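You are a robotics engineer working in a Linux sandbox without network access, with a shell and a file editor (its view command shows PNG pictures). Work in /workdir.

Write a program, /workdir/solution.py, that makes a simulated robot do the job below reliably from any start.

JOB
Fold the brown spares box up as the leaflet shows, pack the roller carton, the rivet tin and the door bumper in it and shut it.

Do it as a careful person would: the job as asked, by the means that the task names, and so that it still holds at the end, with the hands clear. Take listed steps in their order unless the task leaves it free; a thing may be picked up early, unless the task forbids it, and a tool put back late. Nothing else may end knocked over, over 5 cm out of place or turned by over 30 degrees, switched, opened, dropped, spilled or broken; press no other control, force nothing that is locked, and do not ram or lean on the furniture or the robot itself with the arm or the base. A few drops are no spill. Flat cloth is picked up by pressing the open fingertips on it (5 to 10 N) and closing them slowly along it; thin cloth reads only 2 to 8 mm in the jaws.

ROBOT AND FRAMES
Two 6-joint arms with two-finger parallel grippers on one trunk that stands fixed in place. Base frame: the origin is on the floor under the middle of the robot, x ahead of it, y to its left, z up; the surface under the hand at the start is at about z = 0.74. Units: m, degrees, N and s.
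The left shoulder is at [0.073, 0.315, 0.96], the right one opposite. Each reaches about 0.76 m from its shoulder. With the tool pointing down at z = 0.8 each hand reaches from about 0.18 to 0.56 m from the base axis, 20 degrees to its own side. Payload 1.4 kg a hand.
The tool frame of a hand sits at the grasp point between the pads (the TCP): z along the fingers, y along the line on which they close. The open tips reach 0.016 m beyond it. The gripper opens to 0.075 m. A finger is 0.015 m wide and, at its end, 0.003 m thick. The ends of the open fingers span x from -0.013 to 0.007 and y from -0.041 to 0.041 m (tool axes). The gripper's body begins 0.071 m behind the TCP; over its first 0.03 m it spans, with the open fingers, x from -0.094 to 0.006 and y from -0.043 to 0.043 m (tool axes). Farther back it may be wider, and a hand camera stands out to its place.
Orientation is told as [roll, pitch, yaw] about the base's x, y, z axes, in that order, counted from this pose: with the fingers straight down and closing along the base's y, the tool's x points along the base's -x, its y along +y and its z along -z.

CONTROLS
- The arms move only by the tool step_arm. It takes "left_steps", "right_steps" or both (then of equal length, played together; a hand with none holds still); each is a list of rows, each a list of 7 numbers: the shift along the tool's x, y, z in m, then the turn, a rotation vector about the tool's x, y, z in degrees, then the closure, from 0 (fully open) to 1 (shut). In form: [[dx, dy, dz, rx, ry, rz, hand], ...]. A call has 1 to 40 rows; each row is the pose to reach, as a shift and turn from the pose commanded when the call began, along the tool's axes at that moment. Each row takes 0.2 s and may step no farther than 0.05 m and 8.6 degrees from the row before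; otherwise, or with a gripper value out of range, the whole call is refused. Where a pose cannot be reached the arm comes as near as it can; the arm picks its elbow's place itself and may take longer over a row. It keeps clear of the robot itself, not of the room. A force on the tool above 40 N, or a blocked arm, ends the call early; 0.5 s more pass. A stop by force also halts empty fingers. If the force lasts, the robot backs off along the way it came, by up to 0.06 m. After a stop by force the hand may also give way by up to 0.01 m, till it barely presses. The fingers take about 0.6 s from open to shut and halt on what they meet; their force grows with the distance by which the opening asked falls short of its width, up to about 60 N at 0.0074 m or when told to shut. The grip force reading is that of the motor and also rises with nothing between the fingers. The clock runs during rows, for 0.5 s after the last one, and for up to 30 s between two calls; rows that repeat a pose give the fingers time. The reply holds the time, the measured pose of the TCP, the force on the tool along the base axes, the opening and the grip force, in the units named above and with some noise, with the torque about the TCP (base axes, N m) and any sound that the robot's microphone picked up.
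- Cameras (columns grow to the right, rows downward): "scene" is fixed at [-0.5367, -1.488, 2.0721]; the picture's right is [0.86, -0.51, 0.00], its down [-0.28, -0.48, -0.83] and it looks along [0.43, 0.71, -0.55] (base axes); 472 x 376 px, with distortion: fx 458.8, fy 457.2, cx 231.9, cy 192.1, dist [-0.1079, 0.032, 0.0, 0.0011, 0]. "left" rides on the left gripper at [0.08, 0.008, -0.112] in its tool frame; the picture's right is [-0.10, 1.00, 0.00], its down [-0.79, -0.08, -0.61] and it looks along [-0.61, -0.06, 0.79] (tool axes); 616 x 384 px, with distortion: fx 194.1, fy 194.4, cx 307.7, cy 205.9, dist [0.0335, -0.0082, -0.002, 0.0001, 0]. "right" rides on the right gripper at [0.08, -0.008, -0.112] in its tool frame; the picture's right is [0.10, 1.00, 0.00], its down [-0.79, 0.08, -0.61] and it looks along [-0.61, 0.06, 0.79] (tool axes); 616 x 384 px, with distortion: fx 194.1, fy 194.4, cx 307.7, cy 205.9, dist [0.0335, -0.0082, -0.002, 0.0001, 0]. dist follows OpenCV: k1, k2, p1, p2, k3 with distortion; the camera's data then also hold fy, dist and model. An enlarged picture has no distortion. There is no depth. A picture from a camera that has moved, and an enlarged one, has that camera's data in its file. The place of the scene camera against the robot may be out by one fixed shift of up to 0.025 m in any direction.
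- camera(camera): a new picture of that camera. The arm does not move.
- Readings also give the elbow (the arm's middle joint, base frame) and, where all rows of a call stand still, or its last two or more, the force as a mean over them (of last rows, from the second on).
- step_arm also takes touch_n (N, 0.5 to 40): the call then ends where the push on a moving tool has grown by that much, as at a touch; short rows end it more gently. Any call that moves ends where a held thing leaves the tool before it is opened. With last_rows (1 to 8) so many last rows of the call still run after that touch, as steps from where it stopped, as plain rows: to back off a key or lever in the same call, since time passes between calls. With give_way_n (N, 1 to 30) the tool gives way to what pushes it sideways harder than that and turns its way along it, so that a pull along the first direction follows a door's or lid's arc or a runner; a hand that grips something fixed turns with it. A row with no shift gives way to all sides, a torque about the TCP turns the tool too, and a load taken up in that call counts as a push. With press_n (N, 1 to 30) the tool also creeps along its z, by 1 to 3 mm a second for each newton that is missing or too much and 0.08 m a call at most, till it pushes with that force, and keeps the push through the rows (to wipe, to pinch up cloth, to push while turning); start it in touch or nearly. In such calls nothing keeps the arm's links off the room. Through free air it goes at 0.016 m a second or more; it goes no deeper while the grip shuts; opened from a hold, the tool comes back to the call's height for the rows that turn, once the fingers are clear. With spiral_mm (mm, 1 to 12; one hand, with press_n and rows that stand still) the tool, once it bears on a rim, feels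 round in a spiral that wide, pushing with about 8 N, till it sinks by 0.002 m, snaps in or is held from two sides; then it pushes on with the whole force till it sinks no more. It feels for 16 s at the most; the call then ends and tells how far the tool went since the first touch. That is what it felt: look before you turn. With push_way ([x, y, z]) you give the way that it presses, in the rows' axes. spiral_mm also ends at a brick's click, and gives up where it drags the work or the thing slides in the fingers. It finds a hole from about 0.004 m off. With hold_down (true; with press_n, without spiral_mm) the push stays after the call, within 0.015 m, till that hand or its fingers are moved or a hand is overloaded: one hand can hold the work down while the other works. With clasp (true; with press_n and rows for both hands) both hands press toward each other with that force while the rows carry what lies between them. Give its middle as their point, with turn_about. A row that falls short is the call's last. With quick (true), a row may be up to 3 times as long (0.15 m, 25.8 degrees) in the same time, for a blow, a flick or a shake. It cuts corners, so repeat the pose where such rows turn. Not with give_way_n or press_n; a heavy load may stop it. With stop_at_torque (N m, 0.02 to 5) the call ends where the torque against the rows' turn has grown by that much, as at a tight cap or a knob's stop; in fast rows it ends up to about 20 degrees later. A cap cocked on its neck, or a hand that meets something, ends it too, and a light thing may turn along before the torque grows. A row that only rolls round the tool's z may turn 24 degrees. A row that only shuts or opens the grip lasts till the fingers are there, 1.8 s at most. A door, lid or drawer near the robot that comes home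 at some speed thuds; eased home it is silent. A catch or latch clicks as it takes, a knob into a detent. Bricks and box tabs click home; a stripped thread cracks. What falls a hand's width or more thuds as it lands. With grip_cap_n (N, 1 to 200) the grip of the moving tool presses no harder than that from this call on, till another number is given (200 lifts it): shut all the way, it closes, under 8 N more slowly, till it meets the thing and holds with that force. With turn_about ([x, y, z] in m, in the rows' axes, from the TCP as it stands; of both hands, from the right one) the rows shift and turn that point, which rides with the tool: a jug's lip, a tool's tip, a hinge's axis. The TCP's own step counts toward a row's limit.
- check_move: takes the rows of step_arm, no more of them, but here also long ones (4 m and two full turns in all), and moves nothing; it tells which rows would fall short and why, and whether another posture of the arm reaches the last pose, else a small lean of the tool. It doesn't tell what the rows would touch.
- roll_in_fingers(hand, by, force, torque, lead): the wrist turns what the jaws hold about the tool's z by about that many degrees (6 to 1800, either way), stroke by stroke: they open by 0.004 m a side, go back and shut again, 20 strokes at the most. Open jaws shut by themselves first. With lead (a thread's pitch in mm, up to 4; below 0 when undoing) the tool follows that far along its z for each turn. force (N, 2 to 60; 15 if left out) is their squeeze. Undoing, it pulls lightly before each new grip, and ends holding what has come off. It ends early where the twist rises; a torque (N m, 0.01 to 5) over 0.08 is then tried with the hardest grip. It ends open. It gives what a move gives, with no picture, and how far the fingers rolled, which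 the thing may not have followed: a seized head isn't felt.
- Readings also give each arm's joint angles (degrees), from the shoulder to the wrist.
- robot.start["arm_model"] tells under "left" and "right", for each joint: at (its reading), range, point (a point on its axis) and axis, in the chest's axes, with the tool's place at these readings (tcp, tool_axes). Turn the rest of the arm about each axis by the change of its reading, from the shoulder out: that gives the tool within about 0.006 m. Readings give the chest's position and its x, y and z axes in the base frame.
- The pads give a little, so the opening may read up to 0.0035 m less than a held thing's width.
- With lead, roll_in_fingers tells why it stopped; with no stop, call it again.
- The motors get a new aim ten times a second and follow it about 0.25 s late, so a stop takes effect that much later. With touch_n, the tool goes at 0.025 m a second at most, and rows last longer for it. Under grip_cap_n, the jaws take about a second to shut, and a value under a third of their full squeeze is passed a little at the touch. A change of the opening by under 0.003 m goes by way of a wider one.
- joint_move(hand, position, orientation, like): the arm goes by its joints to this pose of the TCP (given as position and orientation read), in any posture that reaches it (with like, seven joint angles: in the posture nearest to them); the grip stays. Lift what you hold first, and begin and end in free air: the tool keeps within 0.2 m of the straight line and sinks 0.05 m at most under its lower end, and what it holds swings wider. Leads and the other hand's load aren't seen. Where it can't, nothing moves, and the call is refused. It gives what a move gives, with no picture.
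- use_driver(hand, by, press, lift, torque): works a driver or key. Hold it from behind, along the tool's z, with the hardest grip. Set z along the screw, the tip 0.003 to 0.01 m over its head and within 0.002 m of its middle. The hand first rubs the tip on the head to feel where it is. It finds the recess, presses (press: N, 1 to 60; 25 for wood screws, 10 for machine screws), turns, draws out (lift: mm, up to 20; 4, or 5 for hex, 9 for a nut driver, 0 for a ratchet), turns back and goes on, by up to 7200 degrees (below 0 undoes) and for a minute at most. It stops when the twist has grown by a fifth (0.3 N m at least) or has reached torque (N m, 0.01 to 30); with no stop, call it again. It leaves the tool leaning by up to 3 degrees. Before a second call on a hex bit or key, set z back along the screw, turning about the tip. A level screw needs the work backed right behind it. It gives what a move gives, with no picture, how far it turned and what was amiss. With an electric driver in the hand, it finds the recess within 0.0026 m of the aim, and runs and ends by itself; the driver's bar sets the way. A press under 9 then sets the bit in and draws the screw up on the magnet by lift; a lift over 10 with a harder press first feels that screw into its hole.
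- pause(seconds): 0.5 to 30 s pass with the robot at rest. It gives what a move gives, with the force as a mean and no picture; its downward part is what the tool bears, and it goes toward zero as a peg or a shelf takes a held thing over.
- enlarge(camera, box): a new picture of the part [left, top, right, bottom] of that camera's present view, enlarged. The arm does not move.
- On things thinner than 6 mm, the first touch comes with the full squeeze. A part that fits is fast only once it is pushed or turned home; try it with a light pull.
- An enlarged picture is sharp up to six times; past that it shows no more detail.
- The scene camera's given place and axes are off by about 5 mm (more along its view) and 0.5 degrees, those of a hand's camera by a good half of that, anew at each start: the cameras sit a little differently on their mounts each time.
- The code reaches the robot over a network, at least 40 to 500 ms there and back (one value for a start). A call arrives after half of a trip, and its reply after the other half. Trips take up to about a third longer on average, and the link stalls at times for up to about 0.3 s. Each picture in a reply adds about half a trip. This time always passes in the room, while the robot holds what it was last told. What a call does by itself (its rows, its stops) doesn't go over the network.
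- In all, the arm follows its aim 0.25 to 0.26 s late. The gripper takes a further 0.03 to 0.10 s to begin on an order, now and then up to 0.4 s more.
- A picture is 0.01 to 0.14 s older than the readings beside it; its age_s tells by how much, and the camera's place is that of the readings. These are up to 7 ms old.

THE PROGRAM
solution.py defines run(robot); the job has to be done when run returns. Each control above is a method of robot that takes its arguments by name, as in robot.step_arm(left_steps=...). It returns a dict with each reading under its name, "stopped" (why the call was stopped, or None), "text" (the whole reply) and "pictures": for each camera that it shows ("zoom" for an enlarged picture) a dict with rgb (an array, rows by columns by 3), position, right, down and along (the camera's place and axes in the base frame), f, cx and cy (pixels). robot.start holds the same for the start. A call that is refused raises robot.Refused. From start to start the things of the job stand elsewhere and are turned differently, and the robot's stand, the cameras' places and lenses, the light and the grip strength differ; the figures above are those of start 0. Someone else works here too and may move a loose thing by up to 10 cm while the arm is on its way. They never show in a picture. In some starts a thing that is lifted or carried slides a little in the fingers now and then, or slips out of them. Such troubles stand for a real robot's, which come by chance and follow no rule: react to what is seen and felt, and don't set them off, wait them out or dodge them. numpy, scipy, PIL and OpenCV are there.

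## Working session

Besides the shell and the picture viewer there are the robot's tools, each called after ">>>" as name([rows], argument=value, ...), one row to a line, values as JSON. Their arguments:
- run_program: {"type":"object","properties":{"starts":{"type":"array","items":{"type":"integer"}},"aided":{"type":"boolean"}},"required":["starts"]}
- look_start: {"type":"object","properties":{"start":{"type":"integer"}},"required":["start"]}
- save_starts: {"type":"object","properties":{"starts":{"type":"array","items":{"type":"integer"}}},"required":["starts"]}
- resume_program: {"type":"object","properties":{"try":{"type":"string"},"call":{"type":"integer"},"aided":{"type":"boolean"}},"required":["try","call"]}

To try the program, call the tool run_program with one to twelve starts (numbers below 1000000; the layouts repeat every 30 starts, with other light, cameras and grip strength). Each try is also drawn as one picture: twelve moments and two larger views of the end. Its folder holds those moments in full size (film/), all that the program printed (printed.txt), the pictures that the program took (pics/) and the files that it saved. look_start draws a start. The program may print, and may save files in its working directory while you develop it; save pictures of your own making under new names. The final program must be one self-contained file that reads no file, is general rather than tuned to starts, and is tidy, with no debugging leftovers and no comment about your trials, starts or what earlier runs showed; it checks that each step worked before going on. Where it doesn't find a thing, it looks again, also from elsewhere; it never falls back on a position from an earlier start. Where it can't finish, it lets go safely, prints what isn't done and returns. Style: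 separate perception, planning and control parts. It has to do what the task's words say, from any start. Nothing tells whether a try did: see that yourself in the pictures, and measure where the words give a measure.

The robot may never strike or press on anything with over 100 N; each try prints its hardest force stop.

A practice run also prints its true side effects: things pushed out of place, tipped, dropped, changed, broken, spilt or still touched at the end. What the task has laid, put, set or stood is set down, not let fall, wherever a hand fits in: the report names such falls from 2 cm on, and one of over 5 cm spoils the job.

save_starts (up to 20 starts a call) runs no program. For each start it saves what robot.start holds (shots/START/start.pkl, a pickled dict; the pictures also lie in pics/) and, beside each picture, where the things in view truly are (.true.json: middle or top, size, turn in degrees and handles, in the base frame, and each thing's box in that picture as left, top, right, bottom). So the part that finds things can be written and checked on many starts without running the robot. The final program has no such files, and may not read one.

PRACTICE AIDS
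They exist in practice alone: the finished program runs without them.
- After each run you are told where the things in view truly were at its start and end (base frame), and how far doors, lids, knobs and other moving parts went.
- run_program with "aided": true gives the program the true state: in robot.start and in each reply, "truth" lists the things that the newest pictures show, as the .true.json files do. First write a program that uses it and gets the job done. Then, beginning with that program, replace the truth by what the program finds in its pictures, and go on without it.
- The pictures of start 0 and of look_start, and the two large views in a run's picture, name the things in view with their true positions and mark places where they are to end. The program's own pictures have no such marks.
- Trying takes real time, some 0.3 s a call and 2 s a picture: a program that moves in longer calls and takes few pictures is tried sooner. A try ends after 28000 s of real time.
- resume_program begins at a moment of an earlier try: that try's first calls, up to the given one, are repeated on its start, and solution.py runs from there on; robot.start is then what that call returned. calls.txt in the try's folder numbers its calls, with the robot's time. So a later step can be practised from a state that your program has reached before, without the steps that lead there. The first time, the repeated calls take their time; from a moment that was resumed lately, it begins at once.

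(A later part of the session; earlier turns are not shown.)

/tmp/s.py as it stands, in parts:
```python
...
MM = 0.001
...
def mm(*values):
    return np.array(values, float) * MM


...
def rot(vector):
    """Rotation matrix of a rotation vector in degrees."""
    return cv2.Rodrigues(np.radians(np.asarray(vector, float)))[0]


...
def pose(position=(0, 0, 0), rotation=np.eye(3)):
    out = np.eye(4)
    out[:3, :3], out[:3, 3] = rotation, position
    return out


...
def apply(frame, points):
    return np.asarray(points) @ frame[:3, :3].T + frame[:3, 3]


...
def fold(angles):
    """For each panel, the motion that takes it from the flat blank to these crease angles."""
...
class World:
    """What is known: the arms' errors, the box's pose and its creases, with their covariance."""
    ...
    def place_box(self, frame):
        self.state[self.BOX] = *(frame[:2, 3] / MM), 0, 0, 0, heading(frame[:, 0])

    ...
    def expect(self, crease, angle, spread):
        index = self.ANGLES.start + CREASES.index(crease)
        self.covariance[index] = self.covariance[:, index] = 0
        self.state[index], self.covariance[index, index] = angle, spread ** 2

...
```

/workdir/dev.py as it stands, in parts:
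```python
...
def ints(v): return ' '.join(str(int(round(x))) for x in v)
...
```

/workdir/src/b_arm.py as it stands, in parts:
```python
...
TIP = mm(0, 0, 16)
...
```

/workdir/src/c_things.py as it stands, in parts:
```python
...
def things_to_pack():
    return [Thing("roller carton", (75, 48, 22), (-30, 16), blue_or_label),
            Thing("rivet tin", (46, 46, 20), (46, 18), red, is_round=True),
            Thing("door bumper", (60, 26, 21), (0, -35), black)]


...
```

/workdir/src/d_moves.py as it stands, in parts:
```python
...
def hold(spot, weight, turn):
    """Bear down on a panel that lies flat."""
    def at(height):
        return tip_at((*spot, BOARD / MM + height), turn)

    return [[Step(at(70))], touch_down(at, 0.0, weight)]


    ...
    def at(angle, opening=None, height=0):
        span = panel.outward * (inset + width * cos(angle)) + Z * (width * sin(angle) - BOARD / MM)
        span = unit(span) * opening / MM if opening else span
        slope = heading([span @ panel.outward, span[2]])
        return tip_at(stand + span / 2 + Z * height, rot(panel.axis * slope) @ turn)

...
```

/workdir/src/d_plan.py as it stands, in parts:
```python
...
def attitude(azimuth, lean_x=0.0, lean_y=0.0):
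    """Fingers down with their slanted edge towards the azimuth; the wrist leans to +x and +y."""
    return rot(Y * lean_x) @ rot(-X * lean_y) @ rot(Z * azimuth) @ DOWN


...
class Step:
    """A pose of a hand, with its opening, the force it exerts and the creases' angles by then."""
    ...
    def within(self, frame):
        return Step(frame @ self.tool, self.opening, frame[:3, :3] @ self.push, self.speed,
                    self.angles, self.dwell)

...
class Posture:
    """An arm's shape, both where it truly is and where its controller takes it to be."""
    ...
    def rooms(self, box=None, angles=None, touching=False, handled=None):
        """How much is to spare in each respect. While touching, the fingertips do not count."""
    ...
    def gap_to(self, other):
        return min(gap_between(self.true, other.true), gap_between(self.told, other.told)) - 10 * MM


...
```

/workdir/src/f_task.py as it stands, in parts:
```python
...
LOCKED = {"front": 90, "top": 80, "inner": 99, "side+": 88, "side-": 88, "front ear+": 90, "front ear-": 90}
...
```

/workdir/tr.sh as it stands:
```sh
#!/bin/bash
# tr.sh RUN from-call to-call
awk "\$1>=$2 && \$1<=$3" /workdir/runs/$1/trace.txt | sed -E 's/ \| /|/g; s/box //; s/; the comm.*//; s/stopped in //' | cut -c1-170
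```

View /workdir/pics/m.png

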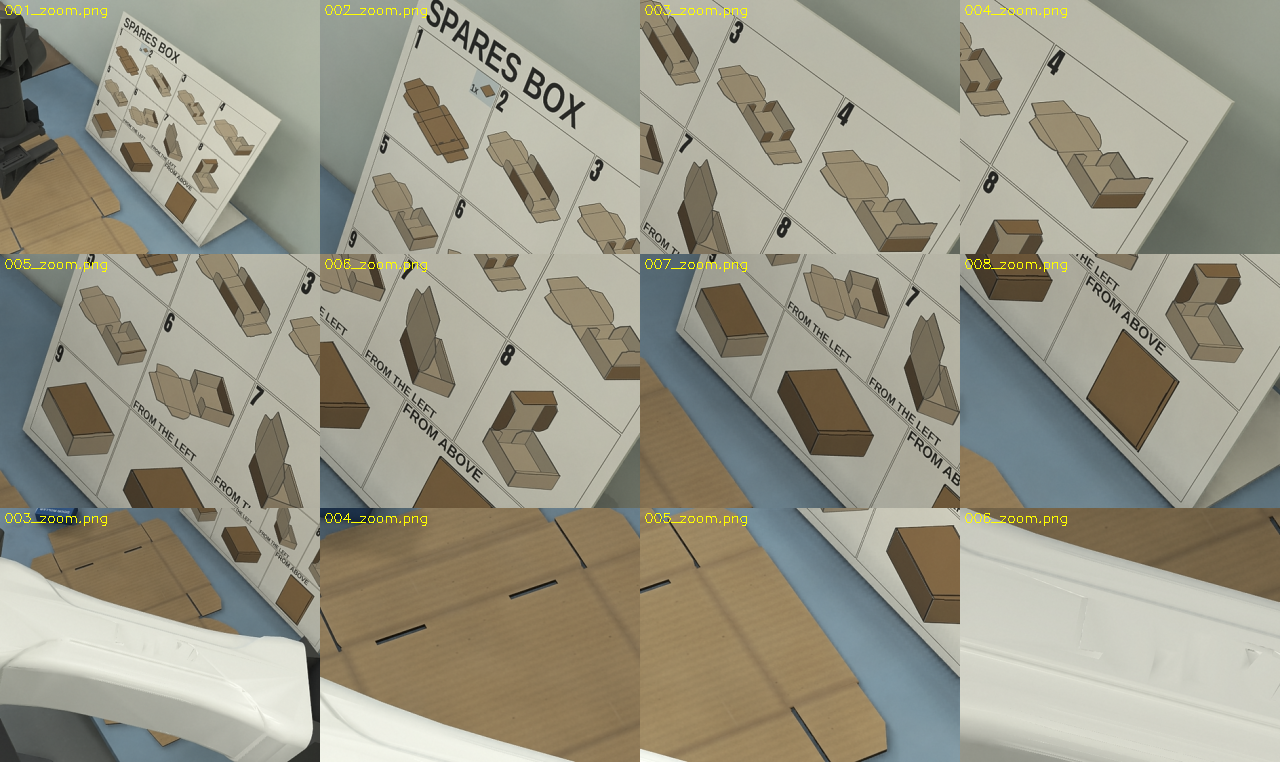

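```bash
cd /workdir && cp -r src old/src_076
sed -n 75,172p src/a_geometry.py; cat src/b_arm.py
```

```text
def difference(a, b):
    """How far two poses are apart, and by how much they are turned against each other."""
    return np.linalg.norm((a - b)[:3, 3]), np.linalg.norm(rotvec(inverse(a) @ b))


def other_hand(hand):
    return HANDS[hand == "left"]


def heading(vector):
    return np.degrees(np.arctan2(vector[1], vector[0]))


# ======================================================================================
# Model of the box. Its frame lies on the table under the middle of the floor panel,
# y towards the front wall, z up. Outlines are those of the flat blank, in mm.
# ======================================================================================

BOARD = 2.8 * MM


class Panel:
    """A rigid piece of the blank that hangs on its parent by a crease."""

    def __init__(self, parent, pivot, outward, outline):
        self.parent = parent
        self.pivot = np.append(mm(*pivot), BOARD / 2)
        self.outward = np.asarray(outward, float)
        self.axis = np.cross(self.outward, Z)
        self.outline = np.array(outline, float) * MM
        if cv2.contourArea(self.outline.astype(np.float32), oriented=True) < 0:
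            self.outline = self.outline[::-1]


def _blank():
    def both(half):
        return half + [(-x, y) for x, y in reversed(half)]

    def mirrored(points, sx, sy=1):
        return [(sx * x, sy * y) for x, y in points]

    side = [(91.5, -73), (144, -73), (144, 73), (91.5, 73)]
    ear = [(94.6, 73), (142.4, 73), (142.4, 113.5), (132.5, 133), (94.6, 133)]
    wing = [(87, 136), (95, 137.5), (106, 144), (116, 157), (124, 170), (132, 186),
            (132, 249.5), (87, 267.5)]
    inner = [(88.3, 136.3), (85.5, 186), (68, 186), (67, 189), (35, 189), (34, 186)]
    panels = {
        "floor": Panel(None, (0, 0), Y, both([(91.5, -76.5), (91.5, 76.5)])),
        "front": Panel("floor", (0, 76.5), Y, both([(91, 76.5), (93, 84), (93, 129)])),
        "top": Panel("front", (0, 129), Y, both([(88.5, 129), (88.3, 136.3)])),
        "inner": Panel("top", (0, 136.3), Y, both(inner)),
        "back": Panel("floor", (0, -76.5), -Y, both([(91.5, -76.5), (91.5, -130)])),
        "lid": Panel("back", (0, -130), -Y, both([(87, -130), (87, -273)])),
        "flap": Panel("lid", (0, -273), -Y, both([(83, -273), (71, -318)])),
    }
    for tag, s in (("+", 1), ("-", -1)):
        panels["side" + tag] = Panel("floor", (s * 91.5, 0), s * X, mirrored(side, s))
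        panels["front ear" + tag] = Panel("side" + tag, (s * 118.5, 73), Y, mirrored(ear, s))
        panels["back ear" + tag] = Panel("side" + tag, (s * 118.5, -73), -Y, mirrored(ear, s, -1))
        panels["wing" + tag] = Panel("lid", (s * 87, -201.5), s * X, mirrored(wing, s, -1))
    return panels


PANELS = _blank()
CREASES = [name for name, panel in PANELS.items() if panel.parent]


def fold(angles):
    """For each panel, the motion that takes it from the flat blank to these crease angles."""
    frames = {"floor": np.eye(4)}
    for name in CREASES:
        panel = PANELS[name]
        frames[name] = frames[panel.parent] @ about(panel.pivot, panel.axis * angles.get(name, 0.0))
    return frames


def inside_outline(outline, points):
    x, y = points[:, :1], points[:, 1:2]
    (x0, y0), (x1, y1) = outline.T, np.roll(outline, -1, 0).T
    crossing = x0 + (y - y0) * (x1 - x0) / np.where(y1 == y0, 1.0, y1 - y0)
    return (((y0 > y) != (y1 > y)) & (x < crossing)).sum(1) % 2 == 1


def first_hit(frames, eye, targets):
    """Where the rays from the eye first meet the board: 1 is at the target, inf is nowhere."""
    nearest = np.full(len(targets), np.inf)
    for name, panel in PANELS.items():
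        back = inverse(frames[name])
        start = apply(back, eye)
        ways = apply(back, targets) - start
        share = (BOARD / 2 - start[2]) / np.where(ways[:, 2] == 0, 1e-12, ways[:, 2])
        hit = (share > 0) & inside_outline(panel.outline, start + ways * share[:, None])
        nearest = np.where(hit, np.minimum(nearest, share), nearest)
    return nearest


PANEL_BLOCKS = np.array([[[*panel.outline.min(0), 0], [*panel.outline.max(0), BOARD]]
                         for panel in PANELS.values()])
from a_geometry import *  # build: drop
from scipy.spatial.distance import cdist

# ======================================================================================
# Model of the arms
# ======================================================================================

JOINT_LIMITS = np.array([[-148, 148], [-88, 118], [2, 175], [-88, 88], [-88, 88], [-118, 118.0]])
JOINT_FRICTION = np.array([0.22, 0.8, 0.4, 0.35, 0.45, 0.35])  # how far a joint trails its aim
JOINT_STIFFNESS = np.radians([80, 80, 80, 10, 10, 10])  # N m a degree
GEAR_GIVE = 0.08  # of a joint's strain; the readings do not show it
JOINT_AXES = (Z, Y, Y, Y, Z, X)
LINKS = mm((0, 0, 0), (20, 0, 0), (0, 0, 264), (245, 0, 60), (74, 0, 0), (0, 0, 0))
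FLANGE = pose(mm(166.3, 0, -44), rot(Y * 90))
ARM_BASE = {"left": mm(60, 300, 960), "right": mm(60, -300, 960)}
FULL_OPENING = 75 * MM
TIP = mm(0, 0, 16)


def link_frames(hand, joints):
    frame, frames = pose(ARM_BASE[hand]), []
    for link, axis, angle in zip(LINKS, JOINT_AXES, joints - [0, 0, 90, 0, 0, 0]):
        frame = frame @ pose(link, rot(axis * angle))
        frames.append(frame)
    return frames


def forward(hand, joints):
    return link_frames(hand, joints)[-1] @ FLANGE


def backward(hand, tool):
    """Joint angles for a tool pose. Beyond the arm's reach the elbow leaves its limits."""
    wrist = tool @ inverse(FLANGE)
    x, y, z = wrist[:3, 3] - ARM_BASE[hand]
    swing = np.degrees(np.arctan2(y, x))
    rest = rot(-Z * swing) @ wrist[:3, :3]
    yaw = np.degrees(np.arcsin(np.clip(rest[1, 0], -1, 1)))
    pitch = wrap(np.degrees(np.arctan2(-rest[2, 0], rest[0, 0])) - 90) + 90
    rest = rot(-Z * yaw) @ rot(-Y * pitch) @ rest
    roll = np.degrees(np.arctan2(rest[2, 1], rest[1, 1]))
    out = np.hypot(x, y) - LINKS[1, 0] - LINKS[4, 0] * cos(pitch)
    up = z + LINKS[4, 0] * sin(pitch)
    upper, fore = LINKS[2, 2], np.linalg.norm(LINKS[3])
    stretch = (out ** 2 + up ** 2 - upper ** 2 - fore ** 2) / (2 * upper * fore)
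    bend = np.degrees(np.arccos(np.clip(stretch, -1, 1))) - 500 * max(stretch - 0.97, 0)
    lift = np.degrees(np.arctan2(out, up) - np.arctan2(fore * sin(bend), upper + fore * cos(bend)))
    elbow = bend + np.degrees(np.arctan2(LINKS[3, 2], LINKS[3, 0]))
    return np.array([swing, lift, elbow, pitch - lift - elbow + 90, yaw, roll])


def joint_margin(joints):
    return min((joints - JOINT_LIMITS[:, 0]).min(), (JOINT_LIMITS[:, 1] - joints).min())


def spare_travel(joints):
    """Roughly how far the hand is from the end of a joint's range or of the arm's reach."""
    bend = joints[2] - np.degrees(np.arctan2(LINKS[3, 2], LINKS[3, 0]))
    stretch = np.sign(bend) * 0.516 * (1 - cos(bend / 2))
    return min(joint_margin(joints) * 2.5 * MM, stretch - 5 * MM)


def tip_jacobian(hand, joints):
    """Shift of the fingertips (rows: per joint, m a radian)."""
    frames = link_frames(hand, joints)
    tip = apply(frames[-1] @ FLANGE, TIP)
    axes = [frame[:3, :3] @ axis for frame, axis in zip(frames, JOINT_AXES)]
    return np.cross(axes, [tip - frame[:3, 3] for frame in frames])


def gravity_torque(hand, joints):
    frames = link_frames(hand, joints)
    places = np.array([frame[:3, 3] for frame in frames])
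    axes = np.array([frame[:3, :3] @ axis for frame, axis in zip(frames, JOINT_AXES)])
    masses = np.array([0, 1.47, 0.98, 0.47, 0.4, 0.7])
    centres = np.array([places[0], places[1:3].mean(0), places[2:4].mean(0), places[4], places[4],
                        apply(frames[5], mm(76, 0, 0))])
    levers = np.array([masses[j:] @ (centres[j:] - places[j]) for j in range(6)])
    return 9.81 * (levers[:, 0] * axes[:, 1] - levers[:, 1] * axes[:, 0])


# What an arm's readings leave out: joint zeros, sag (degrees per N m), the place (mm) and
# lean of its base, and the place of the fingertips (mm). Likely values and their spreads.
ERROR_MEAN = np.r_[np.zeros(6), 0.03, 0.11, 0.37, 0, 0, 0, 0, -0.8, -1, 0, -0.5]
ERROR_SPREAD = np.r_[1.2, 1.2, 1.5, 2.5, 2.5, 3.0, 0.03, 0.06, 0.12, 5, 5, 3, 0.3, 0.3, 1, 1, 1]


def true_pose(hand, joints, errors):
    bent = joints + errors[:6]
    bent[1:] += errors[[6, 7, 8, 8, 8]] * gravity_torque(hand, joints)[1:]
    base = pose(errors[9:12] * MM) @ about(ARM_BASE[hand], np.append(errors[12:14], 0))
    return base @ forward(hand, bent) @ pose(errors[14:17] * MM)


# The shape of an arm, as balls (x, y, z, radius)

def _finger_balls():
    """One finger: its pad lies in the plane y = 0 and it thickens towards +y."""
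    levels = [(14, -5, 3), (10, -9, 4), (5, -14, 4.5), (0, -19, 5), (-6, -24, 6.5), (-13, -30, 8.5),
              (-21, -37, 12), (-30, -46, 15), (-41, -60, 20), (-57, -92, 27)]
    return np.array([mm(x, thick / 2, z, thick / 2) for z, end, thick in levels
                     for x in np.linspace(6.5 - thick / 2, end + thick / 2, 3 if z > 7 else 5)])


FINGER_BALLS = _finger_balls()
BODY_BALLS = mm(*[(x, y, -78, 12) for x in np.linspace(-4, -84, 5) for y in np.linspace(-35, 35, 5)],
                *[(-44, 0, z, 31) for z in range(-105, -190, -20)],
                (-88, -46, -72, 12), (-88, 46, -78, 12), (-78, 0, -95, 16))
CAMERA_BALLS = mm(*[(x, 0, -124, 10) for x in range(0, 80, 15)], (88, 0, -122, 24))
FOREARM_BALLS = mm((0, 0, 0, 50), *[(x, 0, z, 38) for x in range(45, 246, 25) for z in (60, x / 4)])
WRIST_BALLS = mm((40, 0, 0, 36), (74, 0, 35, 34), (74, 0, 67, 34))
PLATFORM = mm((-300, -440, 820), (160, 440, 860))


def carried(frame, balls):
    return np.column_stack([apply(frame, balls[:, :3]), balls[:, 3]])


def hand_balls(tool, opening, camera=True):
    finger = FINGER_BALLS + [0, opening / 2, 0, 0]
    parts = [finger, finger * [1, -1, 1, 1], BODY_BALLS] + [CAMERA_BALLS] * camera
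    return carried(tool, np.vstack(parts))


def arm_balls(hand, joints):
    """The forearm and the wrist with its motor."""
    frames = link_frames(hand, joints)
    return np.vstack([carried(frames[2], FOREARM_BALLS), carried(frames[3], WRIST_BALLS)])


def gap_between(a, b):
    return (cdist(a[:, :3], b[:, :3]) - a[:, 3:] - b[:, 3]).min()


def gaps_to_block(balls, block):
    beyond = np.maximum(block[0] - balls[:, :3], balls[:, :3] - block[1])
    return np.linalg.norm(np.maximum(beyond, 0), axis=1) + np.minimum(beyond.max(1), 0) - balls[:, 3]
```

```bash
cd /workdir && sed -n 1,31p src/d_moves.py; sed -n 64,275p src/d_moves.py
```

```text
from d_plan import *  # build: drop

# ======================================================================================
# Planning: the moves. Each is a list of phases in the box's frame, and begins with a phase
# of one step in free air. Places are in mm here.
# ======================================================================================

TIP_CORNERS = mm(*[(x, y, 0) for x in (6, -5) for y in (-2, 2)])
WIDTH = {"inner": 49.7, "side": 52.5, "flap": 45.0, "wing": 45.0}


def tip_at(place, turn):
    """The tool's pose with the fingertips over a place and about as low as it."""
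    return pose(mm(*place) - turn @ TIP - Z * 0.7 * (TIP_CORNERS @ turn[2]).min(), turn)


def touch_down(at, opening, weight):
    """Steps that land softly on at(0), coming from at(height), and then bear down."""
    return [Step(at(12), opening, speed=0.08), Step(at(6), opening, speed=0.03),
            Step(at(0), opening, speed=0.016), Step(at(0), opening, -3 * Z, 0.016),
            Step(at(0), opening, -weight * Z, 0.04)]


def hold(spot, weight, turn):
    """Bear down on a panel that lies flat."""
    def at(height):
        return tip_at((*spot, BOARD / MM + height), turn)

    return [[Step(at(70))], touch_down(at, 0.0, weight)]



    def spoke(angle):
        return panel.outward * cos(angle) + Z * sin(angle)

    def at(angle, back=0, up=0):
        face = max(angle, finger)
        overlap = np.interp(angle - finger, [-25, 10], [np.clip(width * sin(start) - 2, 5, 12), 12])
        place = hinge + width * spoke(angle) - overlap * spoke(face) - thickness * spoke(face + 90)
        return to_middle @ tip_at(np.maximum(place, [-np.inf, -np.inf, 0.5]) + panel.outward * back + Z * up, turn)

    def push(angle):
        return (np.interp(angle - start, [0, 25], [0, force]) * spoke(angle + 90)
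                - np.interp(angle - finger, [-70, -45, -15, 30], [6, 3.5, 1.5, 0]) * spoke(angle))

    rest = max(start, rest_angle(top))
    meet = [Step(at(start, 16, 8), opening), Step(at(start, 16), opening, speed=0.02),
            Step(at(start), opening, push(start), 0.03)]
    over = [Step(at(angle), opening, push(angle), 0.06, {crease: angle})
            for angle in np.linspace(start, top, int(abs(top - start) / 8) + 2)]
    back = [Step(at(angle), opening, push(angle) * share, 0.08, {crease: angle})
            for angle, share in np.linspace((top, 1), (rest, 0), 7)[1:]]
    return [[Step(at(start, 16, 35), opening)], meet, over,
            back + [Step(at(rest, 10, up), opening, angles={crease: rest}) for up in (0, 45)]]


def ear_name(side, end):
    return ("front" if end > 0 else "back") + " ear" + "+-"[side < 0]


def on_ear(side, end, wall, ear, up=0):
    """The place at which an ear is gripped, and the angles of the two creases that carry it."""
    name = ear_name(side, end)
    angles = {name: ear, PANELS[name].parent: wall}
    return apply(fold(angles)[name], mm(side * (119 + up), end * 114, 1.4)) / MM, angles


def twist_ear(side, end, wall, start, top, slack, turn):
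    """Take an ear between the fingers and swing it in. The hand begins turned ahead by the slack."""
    def step(wall, ear, opening, up=0):
        place, angles = on_ear(side, end, wall, ear, up)
        turned = rot(Y * side * 10) @ rot(Z * side * end * max(ear, slack)) @ turn
        return Step(tip_at(place, turned), opening * MM, speed=0.08, angles=angles)

    rest = rest_angle(top) - 2
    swing = [step(np.interp(ear - start, [0, 20], [wall, 80]), ear, 1.5 + 0.6 * max(0, slack - ear))
             for ear in np.linspace(start, top, int(abs(top - start) / 7) + 2)]
    back = [step(80, ear, 1.5) for ear in np.linspace(top, rest, 6)]
    return [[step(wall, start, 45, 50)], [step(wall, start, 45)] + swing + [swing[-1].held_for(5)],
            back + [step(wall, rest, 30).held_for(0.2), step(wall, rest, 30, 50)]]


def bear_on_ear(side, wall, ear, lean_x):
    """Grip a back ear and press it on the floor, which stands its side wall upright."""
    def step(wall, opening, up=0, weight=0, speed=0.08):
        place, angles = on_ear(side, -1, wall, ear)
        turn = rot(Y * side * (86 - wall)) @ attitude(side * (90 - ear), lean_x)
        return Step(tip_at(place + Z * up, turn), opening * MM, -weight * Z, speed, angles)

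    return [[step(wall, 30, 50)],
            [step(wall, 30), step(wall, 0).held_for(0.6), step(92, 0, 0, 5, 0.03), step(92, 0, 0, 14, 0.05)],
            [step(92, 0, 0, 2, 0.1), step(92, 30), step(92, 30, 5)], [step(92, 30, 60)]]


# ---- Strokes across the front and back creases. A row holds the place (y, z) of one fingertip,
# the hand's lean towards +y, its opening and the force (y, z) that it exerts. Strokes run
# along the panels, so their clearances are reckoned as if the box were flat.

FLAT = dict.fromkeys(CREASES, 0.0)


def stroke(rows, finger, leans_x=(0, 0), parts=4, speed=0.05):
    """Steps from the first row on. The finger is 1 for the one towards +y, else -1."""
    rows, steps = np.vstack([np.linspace(a, b, parts + 1)[1:] for a, b in zip(rows, rows[1:])] or rows), []
    for lean_x, (y, z, lean, opening, *push) in zip(np.linspace(*leans_x, len(rows)), rows):
        turn = attitude(0, lean_x, lean)
        place = mm(0, y, z) - turn @ (TIP + Y * finger * opening * MM / 2)
        steps.append(Step(pose(place, turn), opening * MM, (0, *push), speed, FLAT))
    return steps


def outside(panel, distance, **angles):
    """The place (y, z) on a panel's outer face at this distance from its crease."""
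    flat = PANELS[panel].pivot * Y + PANELS[panel].outward * distance * MM
    return apply(fold(angles)[panel], flat)[1:] / MM


def on_inner(front, top, inner, distance):
    place = outside("inner", distance, front=front, top=top, inner=inner)
    return place + [2 * max(0, sin(front + top + inner)), 0]


def roll_front(angles):
    """Raise the front wall, roll the inner wall over it and lever its tabs into their slots."""
    now = np.array([angles["front"], angles["top"], angles["inner"]])

    def on(front, top, inner, distance):
        return on_inner(*np.maximum((front, top, inner), now), distance)

    def astride(y, z, lean, heel, *push):
        return (y, z, lean, (heel - y) / cos(lean), *push)

    def squeezing(rows, parts):
        return [Step(step.tool, 0, step.push, step.speed, FLAT) for step in stroke(rows, -1, (-5, -5), parts)]

    upright = [(*on(70, 15, 15, 31), 25, 36, -2, -2), (*on(82, 16, 15, 31), 22, 36, -2, -1),
               astride(*on(91, 28, 26, 32), 15, 90, -2.9, -4.1), astride(*on(91, 42, 26, 32), 15, 90, -2.3, -4.7)]
    if now[0] < 20:
        edge = outside("inner", 50, **angles)
        y, z = edge[0] - 2, max(2.5, edge[1] - 10)
        entry = [(y + 13, z + 34, 42, 0, 0, 0), (y + 13, z + 6, 42, 0, 0, 0),
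                 (y + 13, z, 42, 0, 0, 0), (y, z, 42, 0, -4.5, 0)]
        rising = [(*on(10, 12, 14, 46), 42, 0, -4.5, 1), (*on(30, 15, 15, 44), 38, 0, -3, 0.5),
                  (*on(55, 15, 15, 43), 30, 36, -2, 0)]
    else:
        y, z = on(0, 0, 0, 31)
        entry = [(y + 25, z + 35, 30, 20, 0, 0), (y + 15, z + 8, 30, 20, 0, 0), (y, z, 30, 20, -1, 0)]
        rising = []
    over = [astride(*on(91, 62, 26, 33), 20, 86, -1.5, -5), astride(*on(91, 62, 26, 19), 25, 78, -4, -7),
            astride(*on(91, 66, 26, 19), 25, 80, -2, -7)]
    down = [astride(50, 45, 22, 80, -1.5, -9), astride(50, 38, 20, 80, -1.5, -10),
            astride(49, 26, 12, 79, -1.5, -7), astride(48, 14, 3, 79, -1, -4), astride(48, 8, 0, 79, 0, -2.5)]
    shut, levered = (67.5, 7, 0, 10.4, 0, -4), (67.5, 7, -9, 14, 0, -9)
    return [stroke(entry[:1], -1),
            stroke(entry[:2], -1, parts=1, speed=0.1) + stroke(entry[1:], -1, parts=1, speed=0.025)
            + stroke(entry[-1:] + rising + upright, -1),
            stroke(upright[-1:] + over, -1), stroke(over[-1:] + down, -1, (0, -5)),
            squeezing([shut], 1) + squeezing([shut, levered], 12) + squeezing([levered, shut], 5)
            + stroke([shut, (67.5, 7, 0, 11, 0, -1.5)], -1, (-5, -5), 1) * 6,
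            stroke([(67, 7, 0, 12, 0, -1.5), (52, 9, 0, 42, 0, 0), (52, 90, 0, 42, 0, 0)], -1, (-5, -5))]


def lift_by_flap(angles):
    """Grip the lid's flap and swing the lid up with it, so that the back wall leaves the table."""
    def step(back, opening=0, distance=16):
        back = max(back, angles["back"])
        lid = max(min(back, 7), angles["lid"])
        flap = angles["flap"] - np.interp(back, [20, 55], [0, 22])
        turn = rot(X * (90 - back - lid - flap)) @ attitude(0, -10 - back / 4)
        place = mm(-40, *outside("flap", distance, back=back, lid=lid, flap=flap))
        return Step(pose(place - turn @ (TIP - Y * BOARD / 2), turn), opening * MM)

    up = [step(back) for back in range(5, 56, 5)]
    return [[step(0, 30, 70)], [step(0, 30), step(0).held_for(0.8)] + up + [up[-1].held_for(5)],
            up[:4:-1] + [step(28), step(26, 30).held_for(0.4), step(26, 30, 70)]]


def on_lid(back, lid, distance, lean, opening, force=None):
    """A row that pushes the lid from behind, somewhat downward so that the box does not tip."""
    force = force or min(200 / distance, np.interp(lid, [7, 12], [1.7, 9]))
    slope = back + lid
    return (*outside("lid", distance, back=back, lid=lid), lean, opening,
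            force * (sin(slope) + 0.35 * cos(slope)), force * (cos(slope) - 0.35 * sin(slope)))


def raise_back(angles):
    """Push the lid from behind until the back wall is upright, and ease it back."""
    y, z = outside("lid", 70, **angles)
    up = [(y - 80, z - 5, -62, 0, 0, 0), (y, z, -62, 0, 0, 0), on_lid(50, 4, 70, -60, 0),
          on_lid(70, 4, 70, -50, 0), on_lid(90, 6, 70, -45, 0), on_lid(90, 12, 70, -45, 0),
          on_lid(90, 30, 70, -40, 0)]
    y, z = outside("lid", 70, back=47, lid=12)
    down = [up[-1], on_lid(70, 20, 70, -45, 0, 1), (y, z, -50, 0, 0, 0), (y - 25, z, -50, 0, 0, 0)]
    push = stroke(up, 1, (-8, -8), speed=0.07)
    return [stroke(up[:1], 1, (-8, -8)), push + [push[-1].held_for(6)], stroke(down, 1, (-8, -8), speed=0.07)]


# ---- Shutting. The hand at the back brings the lid down. The hand at the front backs up the
# front wall, tucks the flap in behind it and presses the lid home. Their steps match one by one.

AJAR = 55  # where the lid is told to stand while the flap swings over the front wall


def in_step(front, back):
    return {"left": stroke(front, -1, (-8, -8), 5, 0.07), "right": stroke(back, 1, (-8, -8), 5, 0.07)}


def astride_lid(lid, *push, gap=0):
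    """A row with one finger on the lid and the other one behind the back wall."""
    place = outside("lid", 42, back=90, lid=lid)
    span = place - [-78 - gap, 42]
    return (*place, -heading(span), np.hypot(*span), *push)


LID_AJAR = (115, 140, 45, 0, 0, 0), astride_lid(AJAR, 1, -4.5, gap=3)
LID_TUCKED = (100, 115, 42, 0, 0, 0), astride_lid(76, 1.5, -4.5)


def swing_lid(angles):
    def swung(back, lid, *rest):
        return on_lid(max(back, angles["back"]), np.clip(angles["lid"], lid, 58), *rest)

    y, z = outside("lid", 48, **angles)
    slope = angles["back"] + angles["lid"]
    swing = [swung(70, 20, 47, -48, 15, 1.6), swung(90, 30, 45, -45, 45), swung(90, 48, 43, -42, 50),
             astride_lid(AJAR, 1.5, -4.5, gap=3)]
    back = [(y - 36 * sin(slope), z + 3 - 25 * min(cos(slope), 0), -55, 0, 0, 0),
            *[(y, z, -55, 0, 0, 0)] * 2, *swing, *[LID_AJAR[1]] * 2]
    front = [(125, 80, 45, 0, 0, 0), (95, 43, 45, 0, 0, 0), (80, 43, 45, 0, 0, 0),
             *[(80, 43, 45, 0, -0.9 * row[4], 0) for row in swing], (125, 55, 50, 0, 0, 0), LID_AJAR[0]]
    return in_step(front[:1], back[:1]), in_step(front, back)


def tuck_flap(rest):
    """The finger comes down along the lid's own arc, sticks to the flap and then steers both."""
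    def on_flap(lid, flap, force):
        y, z = outside("flap", 33, back=89, lid=lid + 1, flap=flap)
        return y + 1, z, 45, 0, force * cos(lid + flap), -force * sin(lid + flap)

    front = [on_flap(50, rest, 0), on_flap(59, rest + 3, 0), on_flap(65, rest + 14, 1), on_flap(66, 92, 2.2),
             on_flap(66, 108, 3.2), on_flap(71, 105, 3.2), on_flap(75, 101, 3)]
    back = [LID_AJAR[1], LID_AJAR[1], astride_lid(AJAR + 2, 1.5, -4), astride_lid(AJAR + 5, 3, -3.5),
            astride_lid(AJAR + 7, 4, -3.5), astride_lid(68, 4, -3.5), astride_lid(76, 3.8, -4)]
```

```bash
cd /workdir
sed -n 275,310p src/d_moves.py; grep -h "lag" runs/075_start*/log.txt | head -20; cat > t_wing.py <<'E'
from dev import *
def twist_wing(side,back,lid,start,top,slack,tilts,r=30,s=106):
    name='wing'+'+-'[side<0]
    def step(wing,opening,up=0):
        angles={'back':back,'lid':lid,name:wing}
        tilt=np.interp(wing,[0,90,150],tilts)
        turn=fold({**angles,name:max(wing,slack)})[name][:3,:3]@rot(Z*side*tilt)@np.array([-side*X,side*Z,Y]).T
        place=apply(fold(angles)[name],mm(side*(87+r),-130-s,1.4))
        return Step(pose(place-turn@(TIP+Z*up*MM),turn),opening*MM,speed=.08,angles=angles)
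    return [step(start,45,50)]+[step(w,1.5+.6*max(0,slack-w)) for w in (0,30,60,90,120,135,top)]
w=World(things_to_pack())
if __name__=='__main__':
  for box in [(.372,.075),(.372,-.02)]:
    w.place_box(pose([*box,.74]))
    for k,v in {**LOCKED,'back ear+':88,'back ear-':88,'back':46,'lid':11,'flap':14}.items():w.expect(k,v,1)
    H=Posture.at(w,'left',hold((0,5),13,attitude(0,-10,33))[1][-1].within(w.box))
    for side,slack,tilts in [(1,0,(0,0,20)),(-1,30,(0,0,20))]:
        print(box,side)
        for st in twist_wing(side,46,11,0,150,slack,tilts):
            p=Posture.at(w,'right',st.within(w.box));r=p.rooms(None,st.angles,True)
            print('  ',ints(p.joints),{k:round(v*1000) for k,v in r.items() if v<.03},round(p.gap_to(H)*1000),'xmax',round((p.true[:,0]+p.true[:,3]).max(),3))
E
python t_wing.py
```

```text
            astride_lid(AJAR + 7, 4, -3.5), astride_lid(68, 4, -3.5), astride_lid(76, 3.8, -4)]
    y, z = front[-1][:2]
    return (in_step([LID_AJAR[0], *front], [LID_AJAR[1], *back]),
            in_step([front[-1], (y + 18, z + 8, 45, 0, 0, 0), LID_TUCKED[0]], [back[-1], *[LID_TUCKED[1]] * 2]))


def over_lid():
    """Where the hands begin if the flap is in already."""
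    return in_step([LID_TUCKED[0]], [(-55, 95, -32, 52, 0, 0)])


def press_lid():
    pressing, clear = (48, 54, 25, 0, -1, -8), (-70, 120, -25, 60, 0, 0)
    down = in_step([LID_TUCKED[0], (45, 105, 25, 0, 0, 0), (47, 66, 25, 0, 0, -1), (48, 56, 25, 0, 0, -2), pressing],
                   [LID_TUCKED[1], LID_TUCKED[1], astride_lid(84, 2, -4), astride_lid(88, 2, -4), astride_lid(88, 3.5, -4)])
    away = in_step([pressing, *[(48, 54, 25, 0, 0, -6)] * 2, (48, 57, 25, 0, 0, 0), (60, 130, 25, 0, 0, 0)],
                   [astride_lid(88, 3.5, -4), astride_lid(88, 0, 0), clear, clear, clear])
    return down, away


# ---- Carrying things

def grasps(thing):
    """Poses of the tool in a thing's frame, each with the width gripped and how unsure it is."""
    if thing.is_round:
        ways = itertools.product([0], (0, -15, -28, -38, -45), range(0, 360, 15))
    else:
        ways = [*itertools.product([0], (0, -15, 15, -30), (0, 180)),
                *itertools.product([0], (0, -15, -30), (90, 270) * bool(thing.size[0] < 63 * MM)),
                *itertools.product((10, -10, 18, -18), (0, -20), (0, 180))]
    for roll, tilt, azimuth in ways:
        turn = rot(Z * azimuth) @ attitude(0, tilt, roll)
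        middle = Z * (thing.size[2] / 2 + 2 * MM)
        width = thing.size[1 - azimuth // 90 % 2]
        unsure = (0.2 * abs(tilt) + 1.5 * abs(roll)) * MM + 0.3 * (width - thing.size[1])
        yield pose(middle - turn @ mm(-3, 0, 8), turn), width, unsure
  lag the finger s 0 2 1
  lag the lid did  2 0 3
  lag the flap did 2 1 0
  lag the finger s 1 2 1
  lag the finger s 2 4 -1
  lag the finger s 0 13 -26
  lag the finger s 2 3 1
  lag the lid did  3 0 5
  lag the flap did 4 2 0
  lag the finger s 2 0 0
  lag the lid did  3 0 3
  lag the flap did 2 2 0
  lag the finger s 1 1 0
  lag the lid did  2 0 5
  lag the flap did 2 1 1
  lag the finger s 3 4 9
  lag the finger s 1 3 1
  lag the lid did  4 0 4
  lag the flap did 2 2 0
  lag the finger s 2 2 0
(0.372, 0.075) 1
   9 49 54 71 33 11 {'joints': 26} 187 xmax 0.633
   12 51 61 60 32 15 {'box': 17} 167 xmax 0.632
   16 49 60 61 32 -11 {'box': 17} 155 xmax 0.621
   20 42 68 57 31 -37 {'box': 17} 144 xmax 0.593
   22 34 80 51 31 -64 {'box': 17} 139 xmax 0.555
   28 25 94 44 19 -88 {'box': 14} 138 xmax 0.5
   30 19 106 34 14 -99 {'box': 6} 141 xmax 0.497
   31 13 118 22 10 -111 {'joints': 17, 'box': -4} 148 xmax 0.488
(0.372, 0.075) -1
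   31 -23 140 44 28 -114 {'joints': 9, 'box': 30} 219 xmax 0.355
   38 -16 146 28 26 -107 {'joints': 27, 'box': 17} 194 xmax 0.355
   40 -14 143 28 25 -105 {'box': 17} 189 xmax 0.359
   40 -7 134 31 25 -75 {'box': 17} 177 xmax 0.338
   36 0 125 33 27 -49 {'box': 17} 168 xmax 0.372
   34 14 109 47 23 -26 {'box': 14} 159 xmax 0.428
   31 22 100 56 25 -17 {'box': 6} 150 xmax 0.463
   27 30 92 64 28 -10 {'box': -4} 142 xmax 0.495
(0.372, -0.02) 1
   -2 50 52 79 33 -3 {'joints': 22} 187 xmax 0.634
   1 50 62 67 33 1 {'box': 17} 167 xmax 0.635
   5 46 64 66 33 -24 {'box': 17} 155 xmax 0.625
   8 39 73 62 33 -50 {'box': 17} 144 xmax 0.598
   10 30 86 57 33 -78 {'box': 17} 139 xmax 0.561
   15 19 102 47 22 -102 {'box': 14} 124 xmax 0.507
   16 12 114 37 18 -113 {'joints': 12, 'box': 6} 126 xmax 0.497
   16 6 126 24 16 -126 {'joints': -20, 'box': -4} 142 xmax 0.488
(0.372, -0.02) -1
   0 -24 139 64 33 -150 {'joints': -80, 'box': 30} 219 xmax 0.355
   10 -22 148 47 33 -138 {'joints': -51, 'box': 17} 194 xmax 0.355
   14 -22 146 46 32 -134 {'joints': -39, 'box': 17} 189 xmax 0.359
   18 -15 139 45 31 -98 {'box': 17} 177 xmax 0.348
   17 -7 131 45 32 -69 {'box': 17} 168 xmax 0.385
   18 7 117 53 25 -43 {'box': 14} 154 xmax 0.437
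   16 16 108 60 24 -33 {'box': 6} 145 xmax 0.469
   13 25 100 68 25 -25 {'box': -4} 136 xmax 0.499
```

```bash
cd /workdir && grep -h -B2 -A1 "lag the lid" runs/075_start17/log.txt | cut -c1-200; cat tc.sh; for s in 17 20 21 22 26 28 2 6 10; do n=$(grep "## s16" runs/075_start$s/log.txt | awk '{print $4}'); echo "== $s $n"; ./tc.sh 075_start$s $((n+5)) $((n+7)) 4 5 6 | cut -c1-150; done
```

```text
   pic 396 l 0.69/169 d -3 -4 0
   pic 397 r 0.76/83 d 1 2 0
  lag the lid did  3 0 5
  lag the flap did 4 2 0
#!/bin/bash
# tc.sh RUN a b COLS...: compact trace with chosen crease columns (1 front 2 top 3 inner 4 back 5 lid 6 flap 7 side+ 8 fe+ 9 be+ 10 wing+ 11 side- 12 fe- 13 be- 14 wing-)
r=$1;a=$2;b=$3;shift 3
./tr.sh $r $a $b | sed -E 's/ err [^|]*\|/|/; s/ op 0//g' | awk -F'|' -v C="$*" '{n=split($NF,a," "); m=split(C,c," "); r=""; for(i=1;i<=m;i++)r=r" "a[c[i]]; for(i=15;i<=n&&i<24;i++)r=r" "a[i]; $NF=r; print}' OFS='|'
== 17 385
390 l 0 -37 88 op 36 ln -0|366 71 -1| 44 13 62
392 l 1 -38 88 ln 0|366 71 -1| 44 13 62
== 20 359
364 384 67 -0| 45 14 61
365 384 67 -0| 45 14 61
366 l -31 130 152 op 15 ln 0|384 67 -0| 45 14 61
== 21 381
386 l -3 -36 7 op 26 ln 0|385 67 -0| 44 12 61
387 l -3 -35 84 op 36 ln -0|385 67 -0| 44 12 61
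== 22 359
364 l -2 -35 85 op 36 ln -0|391 74 1| 44 12 59
366 l -1 -35 85 ln -0|391 74 1| 44 12 59
== 26 377
382 l -3 -35 86 op 36 ln 0|350 70 -0| 43 12 57
384 l 0 -35 86 ln 0|350 70 -0| 43 12 57
== 28 400
405 l -3 -35 84 op 36 ln 0|347 74 0| 43 12 60
407 l -3 -36 85 ln 0|347 74 0| 43 12 60
== 2 393
398 l -5 -34 83 op 36 ln -0|388 66 -0| 44 12 58
400 l -3 -35 85 ln -0|388 66 -0| 44 12 58
== 6 348
353 l -4 -35 5 op 25 ln 0|381 65 -1| 45 13 62
354 l -3 -35 84 op 36 ln 0|381 65 -1| 45 13 62
== 10 395
400 l -3 -36 83 op 36 ln 0|358 69 -1| 44 13 60
402 l 0 -38 83 ln 1|358 69 -1| 44 13 60
```

```bash
cd /workdir && cat tr.sh; ./tc.sh 075_start17 398 404 4 5 6 | cut -c1-150;  for s in 20 21 22 26 28 2 6 10; do n=$(grep -B1 "lag the lid" runs/075_start$s/log.txt | head -1| awk '{print $2}'); ./tc.sh 075_start$s $((n+2)) $((n+2)) 4 5 6 | cut -c1-150; done; cat dev.py | cut -c1-260
```

```text
#!/bin/bash
# tr.sh RUN from-call to-call
awk "\$1>=$2 && \$1<=$3" /workdir/runs/$1/trace.txt | sed -E 's/ \| /|/g; s/box //; s/; the comm.*//; s/stopped in //' | cut -c1-170
398 l 2 117 99 ln 47|r 2 -65 56 op 54 ln -45|366 74 -1| 90 58 62
399 l 3 111 140 ln 45|r 3 -65 56 op 54 ln -45|366 74 -1| 90 58 62
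400 l -1 59 59 ln 45|r 1 -58 52 op 49 ln -31|366 75 -1| 88 80 104
401 l -1 46 50 ln 24|r 1 -56 46 op 47 ln -21|366 76 -1| 90 93 87
402 l -1 46 50 ln 24|366 76 -1| 90 93 87
403 l 3 55 129 ln 24|r 4 -102 104 op 60 ln -25|366 76 -1| 88 94 85
404 l -70 253 243 op 75 ln -0|366 76 -1| 88 94 85
389 l 0 115 139 ln 45|r 3 -61 56 op 54 ln -45|384 69 -1| 90 61 61
396 l 2 114 139 ln 45|r 1 -63 57 op 54 ln -45|385 70 -1| 90 58 61
373 l 1 116 138 ln 45|r 1 -63 55 op 54 ln -45|391 76 0| 90 59 59
391 l 1 114 140 ln 45|r 0 -64 57 op 54 ln -45|350 73 0| 90 57 57
414 l -1 112 139 ln 45|r 1 -67 58 op 54 ln -45|347 78 -0| 90 53 60
407 l 1 114 138 ln 46|r 1 -63 58 op 54 ln -45|388 69 0| 90 56 58
363 l 0 115 138 ln 45|r 2 -61 57 op 54 ln -45|381 66 -1| 90 62 62
409 l 1 112 138 ln 45|r 2 -64 58 op 54 ln -45|358 73 -1| 90 57 60
"""development harness: runs src/ with logging against the truth"""
import os
os.environ.setdefault('OMP_NUM_THREADS','1');os.environ.setdefault('OPENBLAS_NUM_THREADS','1')
import sys,pickle,time,traceback
sys.path[:0]=['/workdir','/workdir/src']
from f_task import *
import f_task,c_world
cv2.setNumThreads(1)
np.set_printoptions(precision=1,suppress=True,linewidth=170)
TN={'lid flap':'flap','inner wall':'inner','wall top':'top','front wall':'front','back wall':'back','lid':'lid'}
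for w,t in(('left','+'),('right','-')):
    TN.update({w+' side':'side'+t,w+' lid wing':'wing'+t,w+' front ear':'front ear'+t,w+' back ear':'back ear'+t})
def true_state(truth,old=None):
    T={t['name'][17:]:t for t in truth if t['name'].startswith('brown')}
    A=dict(old or {});A.update({TN[k]:t['now'] for k,t in T.items() if k in TN});F=fold(A)
    def known(n):
        p=PANELS[n].parent
        return p=='floor' or (any(TN.get(k)==p for k in T) and known(p))
    a=[apply(F[TN[k]],PANELS[TN[k]].pivot) for k in T if k in TN and known(TN[k])];b=[T[k]['pivot'] for k in T if k in TN and known(TN[k])]
    if '' in T:a.append([0,0,0]);b.append(T['']['centre'])
    if len(a)<2:return None,A
    a=np.array(a)[:,:2]@[1,1j];b=np.array(b)[:,:2]@[1,1j]
    w=((b-b.mean())*np.conj(a-a.mean())).sum();w/=abs(w);c=b.mean()-w*a.mean()
    return pose([c.real,c.imag,.74],rot(Z*np.degrees(np.angle(w)))),A
def log(*a): print(*a,file=open('log.txt','a'))
def ints(v): return ' '.join(str(int(round(x))) for x in v)
World.lagged=lambda w,a,c:log('  lag',c[:12],ints(a.lag*1000))
class Enough(Exception):pass
class Spy:
    def __init__(s,robot):
        s.robot=robot;s.start=s.last=robot.start;s.Refused=robot.Refused;s.n=s.pics=0;s.count={};s.A={};s.T=None;s.things={};s.gauge=np.eye(4);s.clock=0;s.peek()
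    flipped=False
    def peek(s):
        if s.flipped:s.last=dict(s.last,truth=[{**t,**{k:np.multiply(t[k],[1,-1,1]) for k in('pivot','centre') if k in t},'yaw':-t.get('yaw',0),'name':t['name'].replace('left','@').replace('right','left').replace('@','right')} for t in s.last.get('truth',[])])
        B,s.A=true_state(s.last.get('truth',[]),s.A);s.clock=s.last.get('clock',s.clock)
        if B is not None:s.T=B
        s.things.update({t['name']:t for t in s.last.get('truth',[])})
    def mark(s,what):
        s.count[what]=s.count.get(what,0)+1
        if s.count[what]>s.tries+{'sli':12,'lif':3,'mov':2,'rai':1,'pac':1}.get(what[:3],0):raise Enough(what)
        log(f'# {what} {s.n} t{s.clock:.0f}')
    def err(s):
        if s.T is None:return ''
        D=inverse(s.gauge@s.T)@s.rig.world.box;return f'box {ints(s.T[:2,3]*1000)} {heading(s.T[:,0]):.0f} err {ints(D[:2,3]*1000)} {heading(D[:,0]):.1f}'
    def bad(s,names=()):
        a=s.rig.world.angles;return ' '.join(f'{n}={a[n]:.0f}/{s.A.get(n,-1):.0f}' for n in CREASES if n in names or abs(a[n]-s.A.get(n,a[n]))>5)
    def sighted(s,thing,best):
        t=s.things.get(thing.name);F=inverse(s.gauge)@best.frame
        log(f'   {thing.name} {ints(F[:2,3]*1000)} ov {best.overlap:.2f} sh {best.shown:.2f}{"*"*(best.size is not thing.rests[0])}',t and f'err {ints((F[:2,3]-t["centre"][:2])*1000)} {0 if thing.is_round else wrap(heading(F[:,0])-t.get("yaw",0),180):.0f} z {t
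    def __getattr__(s,n):
        def f(**k):
            s.last=getattr(s.robot,n)(**k);s.n+=1;s.pics+=n=='camera';s.peek()
            if n!='camera':
                open('texts.txt','a').write(f'--- {s.n} {n} {s.last.get("stopped")}\n'+s.last['text']+'\n')
                for l in s.last['text'].splitlines():
                    if any(w in l for w in('click','thud','heard','sound')):log('  <<',l[:120],'>>')
            return s.last
        return f
def instrument(spy):
    rig=spy.rig;w=rig.world;observe=World.observe;fit=f_task.fit_box;call=Rig._call;view=Rig.view
    def mirror(robot):
        m=Mirror(robot.robot);robot.robot=m;robot.flipped=True;robot.start=robot.last=m.start;robot.n+=1;robot.things={};robot.T=None;robot.peek();return robot
    sys.modules['e_control'].Mirror=mirror;mirror.FLIP=Mirror.FLIP
    def view2(s,hand):
        v=view(s,hand);v.number=spy.n;v.flipped=spy.flipped
        rgb=v.rgb;v.rgb=None;pickle.dump((v,spy.T,spy.A,spy.things,spy.gauge,w),open(f'views/{v.number}{hand[0]*(not v.number)}.pkl','wb'));v.rgb=rgb
        return v
    def observe2(s,v,g=None):
        before=inverse(s.box)@s.tool(v.hand,v.joints);q=observe(s,v,g)
        log(f'   pic {v.number} {v.hand[0]} {q or 0:.2f}/{len(s.last[1])} d {ints((inverse(s.box)@s.tool(v.hand,v.joints)-before)[:3,3]*1000)}');return q
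    def fit2(world,views,creases,spread=0.):
        pickle.dump((w,[v.number for v in views],creases,spread,spy.T,spy.A,spy.gauge),open(f'views/fit{spy.n}.pkl','wb'))
        ok=fit(world,views,creases,spread);log('  fit',ok,spy.err(),spy.bad(creases));return ok
    def call2(s,control,**k):
        r=call(s,control,**k)
        if spy.T is not None:
            B=inverse(spy.gauge@spy.T);keep={a:a.told for a in s.arms.values()}
            for h,a in s.arms.items():
                if h+'_steps' in k:a.told=a.queue[len(k[h+'_steps'])-1][0]
            print(spy.n,*[f'{h[0]} {ints(apply(B@a.tool,TIP)*1000)} op {a.opening*1000:.0f} ln {np.degrees(np.arcsin(-(B@a.tool)[1,2])):.0f} |' for h,a in s.arms.items() if h+'_steps' in k],spy.err(),'|',ints([spy.A.get(n,0) for n in CREASES]),r['stopped'] or 
            for a in keep:a.told=keep[a]
        return r
    World.observe,f_task.fit_box,Rig._call,Rig.view=observe2,fit2,call2,view2
    f_task.print=lambda *a:(print(*a),log('!!',*a))
def go(robot,load=None,until=99,script=None,tries=1,chunk=40):
    import e_control;e_control.ROWS_A_CALL=chunk
    os.makedirs('views',exist_ok=True);spy=Spy(robot);rig=spy.rig=Rig(spy,World(things_to_pack()));first=0;spy.tries=tries
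    if load:
        rig.world,rig.arms,pinched,first,state=pickle.load(open(f'/workdir/runs/{load}.pkl','rb'));spy.__dict__.update(state);rig.world.__dict__.setdefault('cast',dict.fromkeys(HANDS,1))
    if spy.flipped:spy.robot=Mirror(robot);spy.n+=1
    todo=stages(rig);folder=todo[-1][1].__self__;instrument(spy)
    if load:folder.pinched=pinched
    if script:return script(rig,folder,spy)
    try:
        for k,(name,f) in list(enumerate(todo))[first:until]:
            pickle.dump((rig.world,rig.arms,folder.pinched,k,{n:spy.__dict__[n] for n in('n','pics','A','T','things','gauge','flipped') if n in spy.__dict__}),open(f's{k}.pkl','wb'))
            log(f'## s{k} call {spy.n} cpu {time.process_time():.0f}');f()
            if k==0:
                r=rig.world.room;log('room',ints(np.array([r.near,r.far,r.foot,r.right,r.left,*r.span])*1000))
                if spy.T is not None:spy.gauge=rig.world.box@inverse(spy.T);log('gauge',(rig.world.box-spy.T)[:3,3]*1000,rotvec(spy.gauge))
        print('finished',spy.clock,spy.bad(CREASES))
    except (Trouble,Enough) as t:
        f_task.print('STOPPED at',k,name,t);rig.let_go()
    with suppress(Trouble):rig.stand_by()
def load_view(run,n):
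    from PIL import Image
    v,*rest=pickle.load(open(f'/workdir/runs/{run}/views/{n}.pkl','rb'))
    d=f'/workdir/runs/{run}/';ns=sorted(int(f[:-4]) for f in os.listdir(d+'views') if f[:-4].isdigit());fs=sorted(f for f in os.listdir(d+'pics') if f.endswith('png') and f[:3]!='000')
    v.file=d+'pics/'+(fs[ns.index(v.number)-len(ns)] if v.number else f'000_{v.hand}.png')
    v.rgb=cv2.GaussianBlur(np.asarray(Image.open(v.file).convert('RGB'),np.float32)[:,::-1 if getattr(v,'flipped',run.endswith('t18')) else 1],(0,0),.7)/getattr(rest[-1],'cast',{v.hand:1})[v.hand];return v,*rest
def tips(rig,spy,hand):
    a=rig.arms[hand];T=inverse(spy.gauge@spy.T)@a.tool
    return ' '.join(str(apply(T,TIP+Y*s*a.opening/2)*1000) for s in(-1,1))+f' op {a.opening*1000:.1f} g {spy.last[hand+"_grip_force"]} F {a.exerted}'
```

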